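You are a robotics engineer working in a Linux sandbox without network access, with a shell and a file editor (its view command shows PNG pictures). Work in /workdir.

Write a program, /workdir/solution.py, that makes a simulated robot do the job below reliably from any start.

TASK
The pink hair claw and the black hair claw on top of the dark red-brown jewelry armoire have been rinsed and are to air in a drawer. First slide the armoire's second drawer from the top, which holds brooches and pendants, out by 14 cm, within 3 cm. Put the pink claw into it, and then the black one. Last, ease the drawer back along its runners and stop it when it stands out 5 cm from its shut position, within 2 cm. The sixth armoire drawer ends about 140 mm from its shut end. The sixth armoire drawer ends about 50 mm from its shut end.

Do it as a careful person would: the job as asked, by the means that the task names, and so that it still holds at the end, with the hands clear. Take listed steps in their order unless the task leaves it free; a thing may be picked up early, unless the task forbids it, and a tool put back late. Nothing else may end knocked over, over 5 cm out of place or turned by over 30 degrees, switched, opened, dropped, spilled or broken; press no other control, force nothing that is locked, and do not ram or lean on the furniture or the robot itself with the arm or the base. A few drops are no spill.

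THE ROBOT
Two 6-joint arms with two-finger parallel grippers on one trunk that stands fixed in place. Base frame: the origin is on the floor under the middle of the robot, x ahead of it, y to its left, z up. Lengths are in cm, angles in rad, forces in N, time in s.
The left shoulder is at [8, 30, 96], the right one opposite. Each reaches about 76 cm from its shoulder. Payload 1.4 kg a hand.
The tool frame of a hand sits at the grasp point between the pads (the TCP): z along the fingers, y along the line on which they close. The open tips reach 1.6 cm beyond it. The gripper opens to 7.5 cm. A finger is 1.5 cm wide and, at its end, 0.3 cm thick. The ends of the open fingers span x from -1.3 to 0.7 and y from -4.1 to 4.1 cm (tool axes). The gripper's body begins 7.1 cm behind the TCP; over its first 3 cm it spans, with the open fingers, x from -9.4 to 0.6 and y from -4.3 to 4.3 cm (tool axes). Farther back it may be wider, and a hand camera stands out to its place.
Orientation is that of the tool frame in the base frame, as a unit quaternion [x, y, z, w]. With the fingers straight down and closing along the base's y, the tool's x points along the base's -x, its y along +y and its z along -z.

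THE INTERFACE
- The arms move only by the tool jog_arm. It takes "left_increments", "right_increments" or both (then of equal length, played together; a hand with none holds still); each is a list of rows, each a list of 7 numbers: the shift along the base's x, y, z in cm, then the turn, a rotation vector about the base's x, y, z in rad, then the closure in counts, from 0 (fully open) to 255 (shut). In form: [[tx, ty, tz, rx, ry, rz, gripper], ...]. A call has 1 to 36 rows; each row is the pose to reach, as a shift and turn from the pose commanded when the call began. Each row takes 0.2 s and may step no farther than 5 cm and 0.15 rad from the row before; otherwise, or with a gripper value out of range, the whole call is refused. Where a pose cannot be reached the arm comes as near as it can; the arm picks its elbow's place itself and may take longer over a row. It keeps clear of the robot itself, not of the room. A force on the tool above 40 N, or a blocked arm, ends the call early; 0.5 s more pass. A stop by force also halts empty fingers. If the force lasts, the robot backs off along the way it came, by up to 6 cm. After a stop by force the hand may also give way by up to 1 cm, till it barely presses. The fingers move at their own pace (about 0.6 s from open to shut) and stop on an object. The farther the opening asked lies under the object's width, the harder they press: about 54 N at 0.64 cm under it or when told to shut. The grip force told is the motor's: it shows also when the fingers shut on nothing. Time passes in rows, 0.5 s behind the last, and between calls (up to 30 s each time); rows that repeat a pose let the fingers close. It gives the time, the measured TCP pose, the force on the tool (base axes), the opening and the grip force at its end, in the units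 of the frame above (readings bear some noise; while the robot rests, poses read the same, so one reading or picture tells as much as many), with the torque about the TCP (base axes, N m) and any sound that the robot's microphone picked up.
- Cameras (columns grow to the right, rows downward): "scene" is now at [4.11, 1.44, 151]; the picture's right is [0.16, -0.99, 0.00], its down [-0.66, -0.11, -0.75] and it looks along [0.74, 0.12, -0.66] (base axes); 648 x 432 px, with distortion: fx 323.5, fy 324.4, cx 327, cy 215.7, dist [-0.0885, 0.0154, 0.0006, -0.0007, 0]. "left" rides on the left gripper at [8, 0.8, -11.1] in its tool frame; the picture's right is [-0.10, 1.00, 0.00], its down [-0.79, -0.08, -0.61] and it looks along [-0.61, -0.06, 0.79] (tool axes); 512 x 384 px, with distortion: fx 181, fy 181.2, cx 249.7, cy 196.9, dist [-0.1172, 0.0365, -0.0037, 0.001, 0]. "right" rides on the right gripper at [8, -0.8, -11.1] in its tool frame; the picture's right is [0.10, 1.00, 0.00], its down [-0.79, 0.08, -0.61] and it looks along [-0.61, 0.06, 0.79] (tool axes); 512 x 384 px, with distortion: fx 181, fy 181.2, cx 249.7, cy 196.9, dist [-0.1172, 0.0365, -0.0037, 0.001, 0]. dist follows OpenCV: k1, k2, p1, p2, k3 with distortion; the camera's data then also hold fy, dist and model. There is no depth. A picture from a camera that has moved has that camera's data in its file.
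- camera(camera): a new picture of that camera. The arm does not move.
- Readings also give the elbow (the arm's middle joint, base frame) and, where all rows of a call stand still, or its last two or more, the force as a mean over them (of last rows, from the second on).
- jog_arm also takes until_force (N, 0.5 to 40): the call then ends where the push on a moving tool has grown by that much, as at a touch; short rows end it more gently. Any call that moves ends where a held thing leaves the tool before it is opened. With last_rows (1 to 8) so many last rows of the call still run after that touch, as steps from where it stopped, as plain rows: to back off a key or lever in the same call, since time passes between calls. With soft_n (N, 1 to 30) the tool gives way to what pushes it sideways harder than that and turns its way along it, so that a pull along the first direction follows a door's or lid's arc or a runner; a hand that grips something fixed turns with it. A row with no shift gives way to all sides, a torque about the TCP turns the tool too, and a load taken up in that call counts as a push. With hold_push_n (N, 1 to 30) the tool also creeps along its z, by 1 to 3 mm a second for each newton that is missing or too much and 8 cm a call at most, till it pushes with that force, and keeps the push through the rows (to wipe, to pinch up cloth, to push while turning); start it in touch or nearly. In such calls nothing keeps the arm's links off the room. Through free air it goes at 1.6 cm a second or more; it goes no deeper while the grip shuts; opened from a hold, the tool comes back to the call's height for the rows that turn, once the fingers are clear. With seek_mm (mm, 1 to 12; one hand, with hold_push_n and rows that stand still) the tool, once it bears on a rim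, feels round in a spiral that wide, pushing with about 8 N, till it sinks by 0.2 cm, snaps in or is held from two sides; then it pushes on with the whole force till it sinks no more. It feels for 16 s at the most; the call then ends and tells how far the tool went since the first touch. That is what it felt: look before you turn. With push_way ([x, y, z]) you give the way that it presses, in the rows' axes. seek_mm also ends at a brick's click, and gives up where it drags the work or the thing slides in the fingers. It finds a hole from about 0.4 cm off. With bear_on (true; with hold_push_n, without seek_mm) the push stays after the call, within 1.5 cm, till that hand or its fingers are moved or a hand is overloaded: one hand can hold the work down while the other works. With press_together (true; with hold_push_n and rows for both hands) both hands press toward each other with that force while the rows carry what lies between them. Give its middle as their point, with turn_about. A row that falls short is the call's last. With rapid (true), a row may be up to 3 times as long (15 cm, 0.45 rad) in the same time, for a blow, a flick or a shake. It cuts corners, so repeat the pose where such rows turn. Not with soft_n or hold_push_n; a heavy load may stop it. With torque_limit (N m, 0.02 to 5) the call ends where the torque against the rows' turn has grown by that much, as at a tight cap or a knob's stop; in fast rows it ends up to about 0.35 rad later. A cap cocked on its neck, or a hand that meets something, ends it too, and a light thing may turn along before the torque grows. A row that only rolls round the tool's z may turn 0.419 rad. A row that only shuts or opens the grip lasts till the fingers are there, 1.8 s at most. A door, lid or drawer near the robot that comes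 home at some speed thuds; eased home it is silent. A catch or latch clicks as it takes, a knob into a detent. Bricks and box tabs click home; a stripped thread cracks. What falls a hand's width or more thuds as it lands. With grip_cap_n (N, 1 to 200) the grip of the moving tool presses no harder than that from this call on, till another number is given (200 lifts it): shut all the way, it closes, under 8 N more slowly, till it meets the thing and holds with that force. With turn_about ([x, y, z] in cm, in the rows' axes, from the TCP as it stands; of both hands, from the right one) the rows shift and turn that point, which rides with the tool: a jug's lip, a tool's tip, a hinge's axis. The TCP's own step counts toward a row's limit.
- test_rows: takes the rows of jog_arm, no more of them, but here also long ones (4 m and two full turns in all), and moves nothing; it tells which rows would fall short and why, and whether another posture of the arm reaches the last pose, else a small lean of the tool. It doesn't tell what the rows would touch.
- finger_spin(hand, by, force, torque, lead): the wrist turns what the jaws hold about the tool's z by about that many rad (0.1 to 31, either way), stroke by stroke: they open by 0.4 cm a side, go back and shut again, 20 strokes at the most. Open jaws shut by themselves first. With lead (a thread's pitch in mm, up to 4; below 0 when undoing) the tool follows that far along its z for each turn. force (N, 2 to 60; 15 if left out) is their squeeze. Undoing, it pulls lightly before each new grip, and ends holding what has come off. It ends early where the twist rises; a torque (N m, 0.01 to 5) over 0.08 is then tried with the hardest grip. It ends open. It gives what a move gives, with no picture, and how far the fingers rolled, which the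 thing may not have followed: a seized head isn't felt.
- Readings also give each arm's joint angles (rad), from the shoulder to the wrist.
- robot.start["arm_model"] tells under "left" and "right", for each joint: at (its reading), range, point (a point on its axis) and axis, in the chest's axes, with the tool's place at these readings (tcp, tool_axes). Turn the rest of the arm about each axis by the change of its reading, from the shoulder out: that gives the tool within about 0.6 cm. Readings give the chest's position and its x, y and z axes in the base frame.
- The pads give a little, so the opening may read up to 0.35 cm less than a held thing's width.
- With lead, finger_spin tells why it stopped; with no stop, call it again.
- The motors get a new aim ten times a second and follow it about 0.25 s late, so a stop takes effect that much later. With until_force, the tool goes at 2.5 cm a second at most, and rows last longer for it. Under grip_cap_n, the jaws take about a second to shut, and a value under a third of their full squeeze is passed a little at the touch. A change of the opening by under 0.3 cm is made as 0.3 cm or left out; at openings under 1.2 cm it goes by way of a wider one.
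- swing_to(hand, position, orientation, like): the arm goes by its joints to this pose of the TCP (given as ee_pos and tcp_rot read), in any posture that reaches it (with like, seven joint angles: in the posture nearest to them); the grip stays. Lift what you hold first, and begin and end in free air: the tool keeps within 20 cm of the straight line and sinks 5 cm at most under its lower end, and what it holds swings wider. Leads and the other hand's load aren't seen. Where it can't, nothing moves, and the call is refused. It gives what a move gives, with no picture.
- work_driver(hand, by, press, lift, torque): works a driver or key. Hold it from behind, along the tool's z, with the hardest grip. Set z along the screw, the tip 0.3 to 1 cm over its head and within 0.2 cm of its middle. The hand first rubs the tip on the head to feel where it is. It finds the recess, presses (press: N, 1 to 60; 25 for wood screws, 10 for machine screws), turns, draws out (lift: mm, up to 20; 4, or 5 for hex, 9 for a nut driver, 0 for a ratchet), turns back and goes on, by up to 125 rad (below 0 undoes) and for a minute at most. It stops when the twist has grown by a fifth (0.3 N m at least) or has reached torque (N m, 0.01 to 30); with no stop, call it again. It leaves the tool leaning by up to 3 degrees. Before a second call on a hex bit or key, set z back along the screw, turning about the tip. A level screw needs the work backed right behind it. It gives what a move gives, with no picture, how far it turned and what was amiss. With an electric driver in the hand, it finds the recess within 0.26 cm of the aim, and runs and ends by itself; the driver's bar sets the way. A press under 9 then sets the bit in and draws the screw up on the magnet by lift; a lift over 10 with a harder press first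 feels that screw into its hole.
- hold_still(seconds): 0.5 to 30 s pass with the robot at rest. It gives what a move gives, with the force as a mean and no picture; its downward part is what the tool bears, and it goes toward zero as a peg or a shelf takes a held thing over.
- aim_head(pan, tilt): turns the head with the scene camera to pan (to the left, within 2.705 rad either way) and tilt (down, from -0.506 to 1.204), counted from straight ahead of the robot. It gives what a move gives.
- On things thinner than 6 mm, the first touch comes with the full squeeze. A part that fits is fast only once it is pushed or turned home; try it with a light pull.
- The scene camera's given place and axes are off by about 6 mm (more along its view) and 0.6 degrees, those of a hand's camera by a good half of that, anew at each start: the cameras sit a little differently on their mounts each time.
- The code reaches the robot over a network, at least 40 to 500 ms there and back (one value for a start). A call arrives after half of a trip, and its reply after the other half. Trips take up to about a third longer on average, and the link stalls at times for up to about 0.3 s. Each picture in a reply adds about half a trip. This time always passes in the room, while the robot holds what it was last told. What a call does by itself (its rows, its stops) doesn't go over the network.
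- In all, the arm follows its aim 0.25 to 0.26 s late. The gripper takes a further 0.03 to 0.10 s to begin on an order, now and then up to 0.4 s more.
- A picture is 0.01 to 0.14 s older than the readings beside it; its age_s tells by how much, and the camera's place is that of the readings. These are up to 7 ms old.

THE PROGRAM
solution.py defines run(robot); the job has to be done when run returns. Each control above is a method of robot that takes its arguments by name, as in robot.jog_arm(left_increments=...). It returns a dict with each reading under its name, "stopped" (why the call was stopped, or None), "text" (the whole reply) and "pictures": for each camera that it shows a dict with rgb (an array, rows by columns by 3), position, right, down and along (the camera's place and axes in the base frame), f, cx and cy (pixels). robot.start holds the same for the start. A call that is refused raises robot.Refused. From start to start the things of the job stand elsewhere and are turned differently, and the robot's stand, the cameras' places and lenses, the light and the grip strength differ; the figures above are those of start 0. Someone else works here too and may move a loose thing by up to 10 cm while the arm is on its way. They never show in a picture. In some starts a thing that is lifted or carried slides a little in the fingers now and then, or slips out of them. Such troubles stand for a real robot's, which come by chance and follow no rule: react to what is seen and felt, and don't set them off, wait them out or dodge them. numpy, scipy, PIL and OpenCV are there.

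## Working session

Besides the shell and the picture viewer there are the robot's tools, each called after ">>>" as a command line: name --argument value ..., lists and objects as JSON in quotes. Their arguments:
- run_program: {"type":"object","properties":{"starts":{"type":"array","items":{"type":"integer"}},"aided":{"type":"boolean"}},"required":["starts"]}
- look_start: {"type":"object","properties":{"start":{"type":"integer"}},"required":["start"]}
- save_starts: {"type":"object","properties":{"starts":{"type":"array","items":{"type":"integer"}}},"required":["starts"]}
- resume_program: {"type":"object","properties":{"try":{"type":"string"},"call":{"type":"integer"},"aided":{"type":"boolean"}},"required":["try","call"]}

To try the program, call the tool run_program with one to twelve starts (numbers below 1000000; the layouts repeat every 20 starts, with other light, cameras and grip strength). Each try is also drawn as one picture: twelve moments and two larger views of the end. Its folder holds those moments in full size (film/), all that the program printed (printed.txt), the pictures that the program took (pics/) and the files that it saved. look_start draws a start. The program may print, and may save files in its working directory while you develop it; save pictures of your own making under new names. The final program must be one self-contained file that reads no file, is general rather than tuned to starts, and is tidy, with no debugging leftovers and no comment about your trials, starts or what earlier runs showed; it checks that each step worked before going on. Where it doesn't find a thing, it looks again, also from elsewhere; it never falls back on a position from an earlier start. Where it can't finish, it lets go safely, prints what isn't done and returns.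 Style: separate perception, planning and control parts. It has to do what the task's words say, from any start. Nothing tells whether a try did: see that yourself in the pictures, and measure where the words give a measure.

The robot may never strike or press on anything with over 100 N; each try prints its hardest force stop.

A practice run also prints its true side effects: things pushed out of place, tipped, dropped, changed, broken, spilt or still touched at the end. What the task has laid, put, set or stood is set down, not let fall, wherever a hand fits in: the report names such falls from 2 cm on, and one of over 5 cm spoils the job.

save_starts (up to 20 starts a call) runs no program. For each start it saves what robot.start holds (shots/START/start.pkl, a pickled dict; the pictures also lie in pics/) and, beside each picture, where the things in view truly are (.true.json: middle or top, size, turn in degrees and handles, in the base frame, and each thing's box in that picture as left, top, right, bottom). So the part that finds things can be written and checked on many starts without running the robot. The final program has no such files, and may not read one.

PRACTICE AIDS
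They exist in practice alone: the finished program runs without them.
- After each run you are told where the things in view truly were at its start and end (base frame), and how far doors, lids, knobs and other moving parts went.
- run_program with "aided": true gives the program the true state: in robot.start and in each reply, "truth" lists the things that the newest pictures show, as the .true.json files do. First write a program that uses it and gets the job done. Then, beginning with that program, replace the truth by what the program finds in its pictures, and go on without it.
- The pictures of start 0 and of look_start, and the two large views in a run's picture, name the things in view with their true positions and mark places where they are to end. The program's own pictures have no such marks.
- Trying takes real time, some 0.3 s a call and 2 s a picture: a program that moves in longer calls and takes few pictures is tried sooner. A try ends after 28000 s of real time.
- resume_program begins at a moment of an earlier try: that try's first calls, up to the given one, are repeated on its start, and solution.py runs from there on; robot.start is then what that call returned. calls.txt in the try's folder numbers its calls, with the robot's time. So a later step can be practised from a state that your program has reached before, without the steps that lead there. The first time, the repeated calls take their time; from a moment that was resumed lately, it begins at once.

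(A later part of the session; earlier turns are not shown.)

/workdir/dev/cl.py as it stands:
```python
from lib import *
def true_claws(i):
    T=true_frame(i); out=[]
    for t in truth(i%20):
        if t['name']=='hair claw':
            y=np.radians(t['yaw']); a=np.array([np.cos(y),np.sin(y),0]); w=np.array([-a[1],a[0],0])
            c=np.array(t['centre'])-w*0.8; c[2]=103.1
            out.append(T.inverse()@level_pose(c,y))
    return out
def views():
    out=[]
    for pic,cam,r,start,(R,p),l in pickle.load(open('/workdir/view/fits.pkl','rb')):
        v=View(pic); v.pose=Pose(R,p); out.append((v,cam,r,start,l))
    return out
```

```bash
cd /workdir; cat src/00_head.py src/10_geometry.py src/20_things.py src/30_robot.py
```

```text
"""Air two hair claws in the second drawer of a jewelry armoire.

Lengths are in cm, angles in rad.  All planning is done in the armoire's frame:
the origin is on the floor under the tip of the shut drawers' knobs, u (first
axis) points out of the front, v runs along the front and z is up.

Parts: geometry, models of the things and of the robot, perception, planning,
control, and the job itself.
"""
from contextlib import suppress
from dataclasses import dataclass, field, replace
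from functools import partial

import cv2
import numpy as np
from scipy.spatial import KDTree
from scipy.spatial.transform import Rotation


# ------------------------------------------------------------------ geometry

OUT, ALONG, UP = np.eye(3)


def unit(vectors):
    return vectors / np.maximum(np.linalg.norm(vectors, axis=-1, keepdims=True), 1e-9)


def dot(a, b):
    return np.sum(a * b, axis=-1)


def turn(rotation_vectors):
    vectors = np.asarray(rotation_vectors, float)
    matrices = Rotation.from_rotvec(vectors.reshape(-1, 3)).as_matrix()
    return matrices.reshape(vectors.shape + (3,))


def turn_vector(matrices):
    vectors = Rotation.from_matrix(matrices.reshape(-1, 3, 3)).as_rotvec()
    return vectors.reshape(matrices.shape[:-1])


def lattice(*axes):
    """All combinations of the given values, one per row."""
    return np.stack(np.meshgrid(*axes, indexing="ij"), -1).reshape(-1, len(axes))


def resample(polyline, step):
    """Evenly spaced points on a polyline, with the unit tangents there."""
    polyline = np.asarray(polyline, float)
    legs = np.diff(polyline, axis=0)
    ends = np.r_[0, np.cumsum(np.linalg.norm(legs, axis=1))]
    count = max(1, round(ends[-1] / step))
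    at = (np.arange(count) + 0.5) * ends[-1] / count
    leg = np.searchsorted(ends, at) - 1
    tangents = unit(legs[leg])
    return polyline[leg] + tangents * (at - ends[leg])[:, None], tangents


@dataclass
class Pose:
    """A rigid pose, or an array of them; the columns of R are its axes."""
    R: np.ndarray
    p: np.ndarray

    def __matmul__(self, other):
        return Pose(self.R @ other.R, self.p + (self.R @ other.p[..., None])[..., 0])

    def __getitem__(self, index):
        return Pose(self.R[index], self.p[index])

    def inverse(self):
        back = np.swapaxes(self.R, -1, -2)
        return Pose(back, -(back @ self.p[..., None])[..., 0])

    def carry(self, points):
        return np.asarray(points) @ np.swapaxes(self.R, -1, -2) + self.p[..., None, :]

    def shifted(self, shift):
        p = self.p + shift
        return Pose(np.broadcast_to(self.R, p.shape + (3,)), p)

    def nudged(self, step):
        """Moved by step = (shift, turn about its own origin), in the outer axes."""
        return Pose(turn(step[..., 3:6]) @ self.R, self.p + step[..., :3])

    def step_to(self, other):
        spin = turn_vector(other.R @ np.swapaxes(self.R, -1, -2))
        return np.concatenate([other.p - self.p, spin], -1)


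def level_pose(place, yaw):
    return Pose(turn(np.multiply.outer(yaw, UP)), np.asarray(place, float))


def heading_of(direction):
    return float(np.arctan2(direction[1], direction[0]))


def ramp(values, zero, one):
    return np.clip((values - zero) / (one - zero), 0, 1)


def minimise(cost, low, high, trials, rounds, seeds=()):
    """The row between the bounds with the least cost, and that cost (evolution search)."""
    random = np.random.default_rng(1)
    pool = np.vstack([random.uniform(low, high, (2 * trials, len(low))), *seeds])
    costs = cost(pool)
    for _ in range(rounds):
        best = np.argsort(costs)[:max(8, trials // 6)]
        pool, costs = pool[best], costs[best]
        base, ahead, behind = pool[random.integers(len(pool), size=(3, trials))]
        fresh = base + random.uniform(0, 1, (trials, 1)) * (pool[0] - base) + 0.7 * (ahead - behind)
        fresh = np.clip(fresh, low, high)
        pool, costs = np.vstack([pool, fresh]), np.r_[costs, cost(fresh)]
    return pool[costs.argmin()], float(costs.min())

# ------------------------------------------------------ models of the things

# The armoire: its top with the rounded rim, its drawers' fronts and knobs (from the top down),
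# the tray of the drawer that is used, and the corner posts.
TOP_Z = 103.1
RIM_Z, RIM_RADIUS = 102.3, 0.82
HALF_RIM = [(-1.88, 0), (-2.1, 3), (-2.5, 6), (-3.0, 9), (-3.4, 12), (-3.6, 14),
            (-2.07, 16.8), (-3.1, 21.65), (-36.8, 21.65), (-36.8, 0)]
RIM = np.array(HALF_RIM + [(u, -v) for u, v in HALF_RIM[-2::-1]])
FRONT_HALF, FRONT_MIDDLE, FRONT_END, FRONT_BACK = 15.3, -2.05, -3.46, -4.75
FRONTS = [(92.65, 97.7), (83.4, 92.05), (73.65, 82.8), (64.5, 73.3), (54.95, 64.0)]
KNOB_HEIGHTS = [95.0, 87.8, 78.5, 68.9, 59.5]
DRAWER = 1
PLATE_U, PLATE_RADIUS = -2.0, 1.46
KNOB_U, KNOB_WIDTH = -0.7, 2.0
TRAY_Z, TRAY_HALF, TRAY_WALL_Z = 84.1, 14.5, 91.5
TOP_KNOB_BOX = [(-3.0, -1.3, KNOB_HEIGHTS[0] - 1.3), (0.3, 1.3, KNOB_HEIGHTS[0] + 1.3)]
POST_U, POST_V, POST_RADIUS = -5.2, 18.15, 2.25


def front_u(v):
    """Where the bowed face of a shut drawer lies."""
    return FRONT_MIDDLE + (FRONT_END - FRONT_MIDDLE) * (np.asarray(v) / FRONT_HALF) ** 2


def lid_outline():
    """The outer edge of the armoire's top, seen from above."""
    return RIM + RIM_RADIUS * np.sign(RIM - RIM.mean(0))


@dataclass
class Edges:
    """Points on edges that show in pictures.  A rounded edge has a radius and
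    shows where the line of sight grazes it, on the side that `outward` names."""
    points: np.ndarray
    tangents: np.ndarray
    outward: np.ndarray
    radius: np.ndarray
    slides: np.ndarray
    STEP = 0.3

    @staticmethod
    def along(polyline, outward=(0, 0, 0), radius=0.0, slides=False):
        points, tangents = resample(polyline, Edges.STEP)
        ones = np.ones(len(points))
        return Edges(points, tangents, np.outer(ones, outward), ones * radius, ones * slides)

    @staticmethod
    def joined(parts):
        return Edges(*(np.concatenate(values)
                       for values in zip(*(vars(part).values() for part in parts))))


def armoire_edges():
    rim = Edges.along(np.c_[RIM, np.full(len(RIM), RIM_Z)], radius=RIM_RADIUS)
    rim.outward = np.cross(rim.tangents, UP)
    parts = [rim]
    across = np.linspace(-FRONT_HALF, FRONT_HALF, 13)
    circle = np.linspace(0, 2 * np.pi, 25)
    for index, ((low, high), knob_z) in enumerate(zip(FRONTS, KNOB_HEIGHTS)):
        slides = index == DRAWER
        for z in (low, high):
            bow = np.c_[front_u(across), across, np.full(13, z)]
            parts.append(Edges.along(bow, slides=slides))
        for v in (-FRONT_HALF, FRONT_HALF):
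            parts.append(Edges.along([(FRONT_END, v, low), (FRONT_END, v, high)], slides=slides))
        plate = np.c_[np.full(25, PLATE_U), PLATE_RADIUS * np.cos(circle),
                      knob_z + PLATE_RADIUS * np.sin(circle)]
        parts.append(Edges.along(plate, slides=slides))
    high = FRONTS[DRAWER][1]
    parts.append(Edges.along([(FRONT_BACK, -FRONT_HALF, high), (FRONT_BACK, FRONT_HALF, high)],
                             slides=True))
    for side in (-1, 1):
        wall = [(u, side * (TRAY_HALF + 0.5), TRAY_WALL_Z) for u in (FRONT_BACK, -22)]
        parts.append(Edges.along(wall, slides=True))
        post = [(POST_U, side * POST_V, z) for z in (60, 87)]
        parts.append(Edges.along(post, outward=side * ALONG, radius=POST_RADIUS))
    return Edges.joined(parts)


def sight_blockers(opening):
    """Boxes (low corner, high corner) that lie just inside the armoire's wood."""
    low, high = FRONTS[DRAWER]
    boxes = [[(-35, -19.0, 0), (FRONT_END - 0.4, 19.0, 101.5)],
             [(-36, -21.0, 101.8), (-3.7, 21.0, 102.8)],
             [(-36, -7.0, 101.8), (-2.4, 7.0, 102.8)],
             [(opening + FRONT_BACK + 0.2, -14.9, low + 0.2), (opening + FRONT_END - 0.2, 14.9, high - 0.2)],
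             [(opening + FRONT_BACK + 0.2, -8.0, low + 0.2), (opening + FRONT_MIDDLE - 0.6, 8.0, high - 0.2)],
             [(-30, -14.6, low + 0.2), (opening + FRONT_BACK, 14.6, TRAY_WALL_Z - 0.3)]]
    return np.array(boxes)


# A claw, standing on its teeth with its wings up; the axes are its length, its width and its height.
CLAW_LENGTH, CLAW_WIDTH, CLAW_HEIGHT = 6.0, 3.1, 4.3
CLAW_BARS = [lattice((-3, 3), (0.15 * side, 1.15 * side), (1.95, 2.4)) for side in (-1, 1)]
CLAW_WINGS = [np.array([(a, w * side, h) for a in (-1.3, 1.3)
                        for w, h in [(0.3, 2.4), (0.65, 2.4), (1.4, 4.2), (1.15, 4.3)]]) for side in (-1, 1)]
CLAW_TEETH = np.array([[(a + 0.3 * side, w * side, h)
                        for w, h in [(1.0, 2.0), (1.35, 1.35), (1.15, 0.65), (0.15, 0.2)]]
                       for side in (-1, 1) for a in np.linspace(-2.4, 2.4, 5)])
TOOTH_THICKNESS = 0.4
CLAW_PARTS = [np.array([(a * end, w * side, h) for end in (-1, 1) for side in (-1, 1) for a, w, h in
                        [(2.8, 0.4, 0), (2.8, 1.3, 0.5), (2.8, 1.55, 1.3), (3, 1.15, 2.4)]]),
              np.vstack(CLAW_WINGS)]
CLAW_CORNERS = np.vstack(CLAW_PARTS)
CLAW_SKIN = np.array([(a, side * w, h) for side in (-1, 1)
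                      for w, h, half, count in [(0.7, 0.1, 2.7, 3), (1.55, 1.1, 2.7, 4), (1.1, 2.4, 3.0, 4),
                                                (1.35, 4.3, 1.3, 2)]
                      for a in np.linspace(-half, half, count)])
CLAW_MIDDLE = np.array([0, 0, 1.9])


def resting(roll, tilt):
    """The claw, rolled about its length and tilted, with its middle over the origin and its foot at z = 0."""
    R = turn(tilt * ALONG) @ turn(roll * OUT)
    return Pose(R, -R @ CLAW_MIDDLE * [1, 1, 0] - UP * (CLAW_CORNERS @ R.T)[:, 2].min())


CLAW_RESTS = {"upright": resting(0, 0), "on its side": resting(1.6, 0), "upside down": resting(np.pi, 0),
              "on its end": resting(0, 1.52), "leaning": resting(0, 2.3)}


@dataclass
class Claw:
    """A claw at rest: the spot under its middle, the heading of its length and how it lies;
    and how well it matched a picture that showed that share of it."""
    spot: np.ndarray
    yaw: float
    rest: str = "upright"
    match: float = 0.0
    shown: float = 1.0

    @property
    def in_tray(self):
        return self.spot[2] < TRAY_WALL_Z

    @property
    def pose(self):
        return level_pose(self.spot, self.yaw) @ CLAW_RESTS[self.rest]


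@dataclass(eq=False)
class Grip:
    """A way to hold a claw: the claw's axis that the fingers close along, the width between the pads,
    the places (in the claw's frame) that they press between, the height that the fingers stay over,
    a cost, and which of its two sides the hand comes from."""
    axis: int
    width: float
    contacts: np.ndarray
    floor: float = 0.0
    cost: float = 0.0
    flipped: bool = False

    def heading(self, claw):
        return heading_of(claw.pose.R[:, self.axis]) + (0.5 - self.flipped) * np.pi


BY_ENDS = Grip(0, CLAW_LENGTH, lattice([0], (-0.6, 0, 0.6), [2.1]))
BY_TEETH = Grip(1, CLAW_WIDTH, lattice(np.linspace(-2.2, 2.2, 9), [0], [1.45]))
BY_WING_ENDS = Grip(0, 2.6, lattice([0], (-0.9, 0, 0.9), [3.8]), floor=2.4, cost=10.0)
BY_WINGS = Grip(1, 2.7, lattice((-0.6, 0, 0.6), [0], [3.9]), floor=2.4, cost=12.0)
BY_HEIGHT = Grip(2, CLAW_HEIGHT, lattice((-0.8, 0, 0.8), (-0.5, 0, 0.5), [2.1]), cost=2.0)
GRIPS = {rest: [replace(grip, flipped=flipped) for grip in grips for flipped in (False, True)]
         for rest, grips in {"upright": [BY_ENDS, BY_TEETH, BY_WING_ENDS, BY_WINGS],
                             "on its side": [BY_ENDS, BY_HEIGHT],
                             "upside down": [BY_ENDS, BY_TEETH],
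                             "on its end": [BY_TEETH, BY_HEIGHT],
                             "leaning": [BY_TEETH, replace(BY_ENDS, cost=8.0)]}.items()}


def solid_boxes(opening):
    """Boxes (low corner, high corner) round the armoire's parts; the tray's floor is left out."""
    low, high = FRONTS[DRAWER]
    back, face = opening + FRONT_BACK, opening + FRONT_MIDDLE
    boxes = [[(-37.6, -22.5, 101.3), (-1.1, 22.5, TOP_Z)],
             [(-37.0, -20.5, high + 0.5), (FRONT_MIDDLE, 20.5, 102.0)],
             [(-37.0, -20.5, 0.0), (0.0, 20.5, low - 2.5)],
             TOP_KNOB_BOX,
             [(back, -FRONT_HALF, low), (face - 1.3, FRONT_HALF, high)],
             [(back, -11.0, low), (face - 0.9, 11.0, high)]]
    for side in (-1, 1):
        v = sorted(side * np.array([TRAY_HALF - 0.1, FRONT_HALF]))
        boxes.append([(-30.0, v[0], low), (back, v[1], TRAY_WALL_Z)])
        v = sorted(side * np.array([FRONT_HALF, 22.0]))
        boxes.append([(-37.0, v[0], 0.0), (-2.9, v[1], 102.0)])
    return boxes


# Space that the arms keep out of: the back of the top, where bottles stand, and the
# room to either side of the armoire.
ROOM_BOXES = [[(-60, -31, 100), (-21.8, 21, 120)],
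              [(-60, -90, 0), (5, -31, 130)],
              [(-60, -90, 0), (36, -30, 90)],
              [(-60, 44, 0), (0, 110, 107)],
              [(-60, 50, 0), (-15, 110, 130)]]

# -------------------------------------------------------- model of the robot

SIDES = {"left": 1, "right": -1}
FULL_GAP = 7.5
PARKED = np.array([-0.45, -0.6, 1.6, 1.25, np.pi / 2, 0.0])
TRUNK_BOXES = [[(-12, -11, 0), (7, 11, 160)], [(-10, -40, 70), (17, 40, 86.5)], [(-10, -40, 70), (14.5, 40, 91)]]


def read_tool(readings, side):
    R = Rotation.from_quat(readings[side + "_tcp_rot"]).as_matrix()
    return Pose(R, np.array(readings[side + "_ee_pos"], float))


class ArmModel:
    """Kinematics of one arm in the base frame; joint angles come six to a row."""
    SHOULDER_OFFSET, UPPER_ARM, FOREARM, ELBOW_BEND = 2.0, 26.4, 25.22, 0.2402
    WRIST_LINK = 7.41
    WRIST_IN_TOOL = np.array([-4.45, 0.0, -16.6])

    def __init__(self, side, start):
        model = start["arm_model"][side]
        self.sign = SIDES[side]
        self.limits = np.delete(model["range"], 2, axis=0)
        self.shoulder = np.array([*model["point"][0][:2], model["point"][1][2]]) + start["chest position"]

    def forward(self, q):
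        """The tool's pose, and the arm's skeleton: shoulder, elbow, forearm's end,
        wrist centre and the end of the wrist motor."""
        azimuth = -self.sign * q[..., 0]
        radial = np.stack([np.cos(azimuth), np.sin(azimuth), 0 * azimuth], -1)
        sideways = np.cross(UP, radial)

        def leaning(angle):
            return radial * np.sin(angle)[..., None] + UP * np.cos(angle)[..., None]

        pitch = q[..., 1] + q[..., 2] + q[..., 3]
        shoulder = self.shoulder + self.SHOULDER_OFFSET * radial
        elbow = shoulder + self.UPPER_ARM * leaning(q[..., 1])
        cuff = elbow + self.FOREARM * leaning(q[..., 1] + q[..., 2] - self.ELBOW_BEND)
        wrist = cuff + self.WRIST_LINK * leaning(pitch)
        swing = (self.sign * (q[..., 4] - np.pi / 2))[..., None]
        roll = (self.sign * q[..., 5])[..., None]
        z = leaning(pitch) * np.cos(swing) + sideways * np.sin(swing)
        belly = leaning(pitch + np.pi / 2)
        x = belly * np.cos(roll) - np.cross(z, belly) * np.sin(roll)
        R = np.stack([x, np.cross(z, x), z], -1)
        skeleton = np.stack([shoulder, elbow, cuff, wrist, wrist - 7.0 * belly], -2)
        return Pose(R, wrist - R @ self.WRIST_IN_TOOL), skeleton

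    def inverse(self, tool):
        """Joint angles (elbow up), and by how many cm the arm is too short."""
        x, y, z = np.moveaxis(tool.R, -1, 0)
        wrist = tool.p + tool.R @ self.WRIST_IN_TOOL - self.shoulder
        radial = unit(wrist * [1, 1, 0])
        pitch = np.arctan2(dot(z, radial), z[..., 2]) % (2 * np.pi)
        out = dot(wrist, radial) - self.SHOULDER_OFFSET - self.WRIST_LINK * np.sin(pitch)
        rise = wrist[..., 2] - self.WRIST_LINK * np.cos(pitch)
        a, b = self.UPPER_ARM, self.FOREARM
        bend = np.arccos(np.clip((out ** 2 + rise ** 2 - a * a - b * b) / (2 * a * b), -1, 1))
        lean = np.arctan2(out, rise) - np.arctan2(b * np.sin(bend), a + b * np.cos(bend))
        belly = radial * np.cos(pitch)[..., None] - UP * np.sin(pitch)[..., None]
        q = np.stack([-self.sign * np.arctan2(radial[..., 1], radial[..., 0]),
                      lean, bend + self.ELBOW_BEND, pitch - lean - bend - self.ELBOW_BEND,
                      np.pi / 2 + self.sign * np.arcsin(np.clip(dot(z, np.cross(UP, radial)), -1, 1)),
                      self.sign * np.arctan2(dot(y, belly), dot(x, belly))], -1)
        return q, np.maximum(np.hypot(out, rise) - a - b, 0)

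    def slack(self, q):
        """How far the joints are from their limits and the elbow from being straight."""
        bend = q[..., 2] - self.ELBOW_BEND
        to_limits = np.minimum(q - self.limits[:, 0], self.limits[:, 1] - q).min(-1)
        return np.minimum(to_limits, 0.55 * bend * np.abs(bend))


def hand_hulls(gap):
    """Corners of the gripper's convex parts, in the tool's frame."""
    profile = [(0.3, 1.7, 0.3), (-1.2, 1.7, 0.3), (0.6, -4.8, 2.7), (-9.4, -4.6, 2.7),
               (0.6, -6.5, 2.7), (-9.4, -6.5, 2.7)]
    fingers = [np.array([(x, side * (gap / 2 + y), z) for x, z, thick in profile for y in (0, thick)])
               for side in (-1, 1)]
    return fingers + [lattice((-9.4, 0.6), (-4.3, 4.3), (-8.5, -6.4)),
                      lattice((-7.5, -1.4), (-3, 3), (-19, -8.5))]


def open_gripper_edges(side):
    """Edges of the wide open gripper that its own camera sees, in the tool's frame."""
    finger = [[(0.36, 4.12, 1.7), (0.45, 4.55, -1.08), (0.54, 6.08, -5.01), (0.61, 6.11, -5.97)],
              [(0.3, 3.75, 1.7), (-1.18, 3.79, 1.3), (-3.0, 3.85, -0.99), (-4.99, 3.88, -3.77)]]
    racks = [[(0.55, -3.0, -6.35), (0.55, -0.3, -6.38)], [(0.54, 0.5, -7.39), (0.54, 2.5, -7.4)],
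             [(0.55, 4.2, -6.17), (0.55, 6.0, -6.17)], [(0.55, 6.23, -6.21), (-3.0, 6.21, -6.23)],
             [(0.55, -6.19, -6.7), (-3.0, -6.16, -6.73)]]
    lines = [np.multiply(line, (1, mirror, 1)) for line in finger for mirror in (-1, 1)]
    lines += [np.multiply(line, (1, -SIDES[side], 1)) for line in racks]
    return Edges.joined([Edges.along(line) for line in lines])


def hand_balls(side, gap):
    """Balls (x, y, z, radius) that fill the gripper and its camera, in the tool's frame."""
    balls = []
    for z, back, thick, count in [(1.55, -1.2, 0.3, 3), (0.5, -1.9, 0.55, 3), (-0.8, -2.9, 0.8, 4),
                                  (-2.2, -3.9, 1.3, 4), (-3.6, -5.2, 1.9, 4), (-5.3, -9.4, 2.6, 5)]:
        radius = thick / 2
        xs = np.linspace(back + radius, 0.45 - radius, count)
        balls.append(lattice(xs, (-gap / 2 - radius, gap / 2 + radius), [z], [radius]))
    balls.append(lattice(np.linspace(-8.5, -0.3, 4), np.linspace(-3.5, 3.5, 4), [-7.5], [1.4]))
    balls.append(lattice([-4.45], [0], (-11, -14, -17), [3.6]))
    balls.append([(-8.3, 0, -9.9, 1.8), (8.8, 0.8 * SIDES[side], -12, 1.9)])
    balls.append(lattice((0, 2.2, 4.4, 6.6), [0.8 * SIDES[side]], [-12.3], [1.3]))
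    return np.vstack(balls)


ARM_RADII = np.array([4.5] * 3 + [5.5] + [4.5] * 6 + [5.0, 4.2])


def arm_ball_centres(skeleton):
    """Centres of the balls (of ARM_RADII) along an arm's skeleton."""
    shoulder, elbow, cuff, _, motor = np.moveaxis(skeleton, -2, 0)
    upper = [shoulder + share * (elbow - shoulder) for share in (0.4, 0.6, 0.8, 1)]
    lower = [elbow + share * (cuff - elbow) for share in np.arange(1, 8) / 7]
    return np.stack(upper + lower + [motor], -2)


@dataclass
class Arm:
    """An arm as it truly stands to the armoire.  Joint angles are those that the motors read."""
    side: str
    model: ArmModel
    base: Pose
    offsets: np.ndarray

    def forward(self, q):
        tool, skeleton = self.model.forward(q + self.offsets)
        return self.base @ tool, self.base.carry(skeleton.reshape(-1, 3)).reshape(skeleton.shape)

    def inverse(self, tool):
        """Joint angles, and their slack, which is negative where the pose is out of reach."""
        q, shortfall = self.model.inverse(self.base.inverse() @ tool)
        slack = np.minimum(self.model.slack(q), self.model.slack(q - self.offsets))
        return q - self.offsets, slack - 0.085 * shortfall
```

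```bash
cd /workdir; cat src/60_control.py; cat dev/p3.py; cat dev/sum.py; cat build.py
```

```text
# ------------------------------------------------------------------- control

class Trouble(Exception):
    """A step can't be done."""


class Hand:
    """Moves one arm; poses are those of the true tool in the armoire's frame."""
    MOST_ROWS = 36

    def __init__(self, robot, side, locator):
        self.robot, self.side, self.locator = robot, side, locator
        self.readings = robot.start
        self.closure = 0

    @property
    def arm(self):
        return self.locator.arm(self.side)

    @property
    def joints(self):
        return self.arm.model.inverse(read_tool(self.readings, self.side))[0]

    @property
    def pose(self):
        return self.arm.forward(self.joints)[0]

    @property
    def gap(self):
        return self.readings[self.side + "_finger_gap"]

    @property
    def holds(self):
        return self.closure == 255 and self.gap > 0.5 and self.readings[self.side + "_finger_force"] > 3

    def miss(self, goal):
        return float(np.linalg.norm(goal.p - self.pose.p))

    def _jog(self, steps, **options):
        """Play rows of steps from the commanded pose.  Tells whether all of them were played."""
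        rows = [[*map(float, step), self.closure] for step in steps]
        self.readings = self.robot.jog_arm(**{self.side + "_increments": rows}, **options)
        trace(self, rows, options)  # dev
        return not self.readings["stopped"] and "out of reach" not in self.readings["text"]

    def follow(self, path, speed, **options):
        """Go along a path of joint angles at `speed` cm a row, starting and stopping gently."""
        model = self.arm.model
        poses = model.forward(path)[0]
        legs = poses[:-1].step_to(poses[1:])
        effort = np.max([np.linalg.norm(legs[:, :3], axis=1) / speed,
                         np.linalg.norm(legs[:, 3:], axis=1) / min(0.11, 0.045 * speed)], 0)
        marks = np.r_[0, np.cumsum(effort + 1e-9)]
        count = int(marks[-1]) + 3
        pace = np.minimum(np.minimum(np.arange(count) + 1, count - np.arange(count)), 3.0)
        at = np.cumsum(pace) * marks[-1] / pace.sum()
        aims = model.forward(np.column_stack([np.interp(at, marks, angles) for angles in path.T]))[0]
        origin = poses[0]
        for first in range(0, count, self.MOST_ROWS):
            batch = aims[first:first + self.MOST_ROWS]
            if not self._jog(origin.step_to(batch), **options):
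                return False
            origin = batch[-1]
        return True

    def go_straight(self, goal, speed, **options):
        here = self.pose
        line = here.nudged(np.outer(np.linspace(0, 1, 12), here.step_to(goal)))
        return self.follow(self.arm.inverse(line)[0], speed, **options)

    def go_by(self, shift, speed, **options):
        return self.go_straight(self.pose.shifted(shift), speed, **options)

    def settle(self, goal):
        """Make up for what the soft joints have left the tool short of a goal.
        A long push that gains little has met something, and is taken back."""
        for _ in range(3):
            miss = self.pose.step_to(goal)
            if np.linalg.norm(miss * [1, 1, 1, 6, 6, 6]) < 0.32:
                return
            if not self.go_straight(self.pose.nudged(0.8 * miss), 1.0):
                return
            if self.miss(goal) > max(1.3, 0.7 * np.linalg.norm(miss[:3])):
                self.go_straight(self.pose.nudged(-0.8 * miss), 1.0)
                return

    def feel_to(self, goal):
        """Go straight to a goal and settle there, but stop at a touch.
        The joints' friction can read like a touch, so a stop far from the goal is tried more firmly."""
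        for force in (14, 28):
            if self.go_straight(goal, 0.6, until_force=force):
                self.settle(goal)
                return
            if self.miss(goal) < 1.0 or (self.closure == 255 and not self.holds):
                return

    def open_to(self, gap):
        self.closure = round(255 * (1 - gap / FULL_GAP))
        self._jog(np.zeros((2, 6)))

    def shut(self, force):
        self.closure = 255
        self._jog(np.zeros((6, 6)), grip_cap_n=force)
from p1 import *
for i in eval(sys.argv[1]):
    arms,W=setup(i); W.opening=15.4; o=[]
    for col in COLOURS:
        t=time.time(); T=plan_transfer(arms,W,col)
        if not T: o.append('NONE'); break
        o.append(f"{GN[T.grip.width]} {show(T.take)} / c{T.put.cost:.1f} r{T.put.room:.1f} {time.time()-t:.0f}s |")
        C=T.put.pose@T.take.pose.inverse()@W.claws[col].pose
        W.claws[col]=Claw(np.r_[C.carry([CLAW_MIDDLE])[0][:2],TRAY_Z],heading_of(C.R[:,0]))
    print(i,*o,flush=True)
import pickle,sys,glob,re,numpy as np
from lib import *
for d in sorted(glob.glob(f'/workdir/runs/{sys.argv[1]}*')):
    N=open(d+'/notes.txt').read().splitlines(); L=pickle.load(open(d+'/log.pkl','rb')); i=int(d.split('start')[1]); T=true_frame(i).inverse()
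    cnt=lambda s:sum(s in l for l in N)
    tr=lambda r:[(T.carry([t['centre']])[0]) for t in r.get('truth',[]) if t['name']=='hair claw']
    ev=[]; C=L['calls']
    for n in range(1,len(C)):
        name,kw,r=C[n]
        if name!='jog_arm': continue
        side='left' if 'left_increments' in kw else 'right'; rows=kw[side+'_increments']
        prev=next((c for c in C[n-1::-1] if c[0]=='jog_arm' and side+'_increments' in c[1]),None)
        if 'grip_cap_n' in kw and kw['grip_cap_n']<100: ev.append(f"{n+1}:grip{r[side+'_finger_gap']:.1f}")
        if prev and prev[1][side+'_increments'][-1][6]==255 and rows[-1][6]<255 and prev[2][side+'_finger_gap']>0.5:
            p=T.carry([r[side+'_ee_pos']])[0]; near=lambda r:min(tr(r),key=lambda c:np.linalg.norm(c-p),default=None)
            a,b=near(prev[2]),near(r)
            if a is not None and b is not None and np.linalg.norm(a-p)<5: ev.append(f"{n+1}:rel z{a[2]:.1f}>{b[2]:.1f}")
        if 'left the tool' in (r['stopped'] or ''): ev.append(f'{n+1}:SLIP')
        if 'heard' in r['text']: ev.append(f"{n+1}:"+re.search(r'heard: ?(\w+)',r['text']).group(1))
    first=tr(L['start']); moved=set()
    for n,(name,kw,r) in enumerate(C):
        for c in tr(r):
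            if abs(c[2]-105.2)<.05 and len(first)==2 and min(np.linalg.norm(c-f) for f in first)>1.5 and tuple(c.round(0)) not in moved: moved.add(tuple(c.round(0))); ev.append(f'{n+1}:MOVED{c[:2].round(0)}')
    print(d.split('/')[-1],'knobs',cnt('] knob'),'takes',cnt('] take'),'touch',cnt('changed by as much'),'refused',cnt('refused'),'reach',cnt('out of reach'),*ev)
import glob,sys
src='\n\n\n'.join(open(f).read().strip('\n') for f in sorted(glob.glob('/workdir/src/[0-9]*.py')))+'\n'
if 'final' in sys.argv:
    src=''.join(l for l in src.splitlines(True) if not l.rstrip().endswith('# dev'))
else: src+=open('/workdir/dev/devtools.py').read()+''.join(a+'\n' for a in sys.argv[1:] if '=' in a)
compile(src,'s','exec'); open('/workdir/solution.py','w').write(src); print(len(src.splitlines()),'lines')
```

```bash
cd /workdir; cat dev/p1.py; cat dev/sub.py; nproc; cp -r src src_v4; cd dev; export OMP_NUM_THREADS=1 OPENBLAS_NUM_THREADS=1; time python3 p3.py "range(20)"
```

```text
from cl import *
np.set_printoptions(suppress=True,linewidth=200,legacy='1.25')
def ang(R):
    z=R[:,2]; return f"p{np.degrees(np.arccos(-z[2])):.0f} az{np.degrees(np.arctan2(z[1],z[0])):.0f} y{np.degrees(np.arcsin(R[2,1])):.0f}"
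def show(s): return f"{s.arm.side[0]} c{s.cost:.1f} r{s.room:.1f} s{s.slack:.2f} {ang(s.pose.R)}"
def setup(i):
    s=load(i); T=true_frame(i).shifted(true_frame(i).R[:,0]*.5)
    arms=[Arm(h,ArmModel(h,s),T.inverse(),np.zeros(6)) for h in SIDES]
    W=World(0.,{c:Claw(C.p-[.5,0,0],np.arctan2(C.R[1,0],C.R[0,0])) for c,C in zip(('pink','black'),true_claws(i))})
    W.robot_base=T.inverse()
    g=lattice(np.linspace(-1,1,9),np.linspace(-1,1,9),[0]); g=g[np.linalg.norm(g,axis=1)<=1]
    W.trinkets=KDTree(np.vstack([np.array([u,v])+r*g[:,:2] for u,v,r in[(-10.4,-9.5,1.8),(-10.4,-.3,1.3),(-10.4,8.75,1.8),(-19,-9.5,1.3),(-19,-.3,1.8),(-19,8.75,1.3)]]))
    return arms,W
def mount(i,h):
    s=load(i); return read_tool(s,h).inverse()@View(s['pictures'][h]).read_pose
GN={6.0:'L',3.1:'W',2.6:'wL',2.7:'wW',4.3:'H'}
if __name__=='__main__':
  for i in eval(sys.argv[1]):
    arms,W=setup(i); o=[]
    for a,b in((0.,15.4),(15.4,5.)):
        W.opening=a; k=min((plan_knob_grip(arm,W,b) for arm in arms),key=lambda p:p.cost); o.append(show(k))
        body=Body.of(k.arm,KNOB_GAP); q,r=plan_route(body,PARKED,k.arm.inverse(k.along(1.))[0],W); o.append(f'route{r:.1f}/{body.room(PARKED,W.boxes()):.1f} |')
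    print(i,*o)
def sub(f,a,b,n=1):
    f='/workdir/src/'+f
    s=open(f).read(); assert s.count(a)>=1,(f,a); assert n==0 or s.count(a)==n,(f,a,s.count(a)); open(f,'w').write(s.replace(a,b))
def between(f,a,b,new):
    f='/workdir/src/'+f
    s=open(f).read(); assert s.count(a)==1,(f,a,s.count(a)); i=s.index(a); j=s.index(b,i) if b else len(s); open(f,'w').write(s[:i]+new+s[j:])
2
0 W r c2.9 r0.6 s0.12 p52 az-174 y0 / c2.1 r1.3 5s | L r c2.0 r0.7 s0.12 p48 az-115 y0 / c3.8 r0.9 5s |
1 L l c3.4 r0.7 s0.12 p67 az175 y0 / c8.1 r0.4 2s | L l c4.4 r0.7 s0.11 p73 az180 y-0 / c9.5 r0.4 4s |
2 W l c5.1 r0.6 s0.11 p77 az-125 y0 / c7.6 r1.2 4s | L l c2.3 r0.7 s0.12 p54 az-153 y0 / c4.8 r1.0 6s |
3 W r c10.1 r0.5 s0.05 p52 az-116 y-1 / c3.0 r1.1 4s | L r c1.9 r0.7 s0.12 p46 az-116 y-0 / c4.2 r0.8 3s |
4 wW r c22.1 r0.5 s0.07 p61 az-134 y-10 / c0.3 r1.4 2s | L r c2.0 r0.7 s0.12 p47 az-168 y-0 / c3.6 r1.0 2s |
5 L r c6.2 r0.6 s0.08 p53 az-112 y-7 / c2.4 r1.2 4s | L r c1.9 r0.7 s0.21 p45 az176 y0 / c6.3 r1.0 2s |
6 L r c4.6 r0.6 s0.10 p51 az-119 y-2 / c3.3 r1.0 3s | W r c1.5 r0.6 s0.12 p33 az-117 y0 / c5.1 r1.4 4s |
7 W l c2.1 r0.6 s0.12 p46 az170 y0 / c1.4 r1.3 3s | L l c2.5 r0.7 s0.12 p57 az122 y0 / c4.0 r1.0 6s |
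8 W l c3.6 r0.6 s0.12 p69 az-172 y0 / c4.8 r1.2 6s | W r c1.2 r0.6 s0.12 p26 az-127 y-0 / c4.9 r1.2 5s |
9 W r c21.2 r0.1 s0.03 p84 az-169 y-4 / c7.1 r1.2 3s | L r c2.1 r0.7 s0.12 p51 az-133 y0 / c5.1 r0.7 2s |
10 W l c1.9 r0.6 s0.12 p41 az-180 y-0 / c1.9 r1.2 2s | W l c2.4 r0.6 s0.12 p52 az159 y-0 / c1.9 r1.3 4s |
11 W r c2.2 r0.6 s0.12 p48 az-134 y-0 / c5.7 r1.0 3s | W r c1.5 r0.6 s0.12 p32 az-99 y-0 / c2.0 r1.1 4s |
12 L r c1.7 r0.7 s0.12 p39 az-125 y-0 / c3.2 r1.1 2s | W r c2.4 r0.6 s0.12 p52 az-142 y-0 / c5.2 r0.9 4s |
13 L r c1.6 r0.7 s0.13 p28 az-150 y0 / c5.2 r0.9 4s | W r c2.2 r0.6 s0.11 p49 az-110 y-0 / c2.5 r1.1 3s |
14 W r c3.9 r0.6 s0.11 p71 az-149 y-0 / c6.0 r1.2 3s | L r c4.9 r0.6 s0.10 p51 az-159 y5 / c2.3 r1.0 3s |
15 W r c2.8 r0.6 s0.12 p58 az-177 y0 / c3.1 r1.2 2s | W r c2.2 r0.6 s0.12 p48 az-143 y0 / c2.1 r1.0 2s |
16 W l c2.3 r0.6 s0.12 p51 az156 y0 / c2.3 r1.2 2s | W l c5.0 r0.6 s0.12 p65 az-140 y0 / c3.4 r1.2 4s |
17 L r c4.2 r0.7 s0.11 p68 az-125 y0 / c7.8 r0.4 1s | wL r c12.5 r0.6 s0.12 p48 az-158 y0 / c2.0 r1.1 4s |
18 L l c1.9 r0.7 s0.12 p46 az-175 y0 / c3.1 r1.0 2s | W l c2.7 r0.6 s0.12 p58 az179 y0 / c10.3 r0.7 2s |
19 L l c2.2 r0.6 s0.12 p52 az175 y-0 / c3.3 r1.0 5s | L r c2.0 r0.7 s0.12 p46 az-74 y-1 / c9.8 r0.8 8s |
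real	2m19.049s
user	2m18.022s
sys	0m0.969s
```

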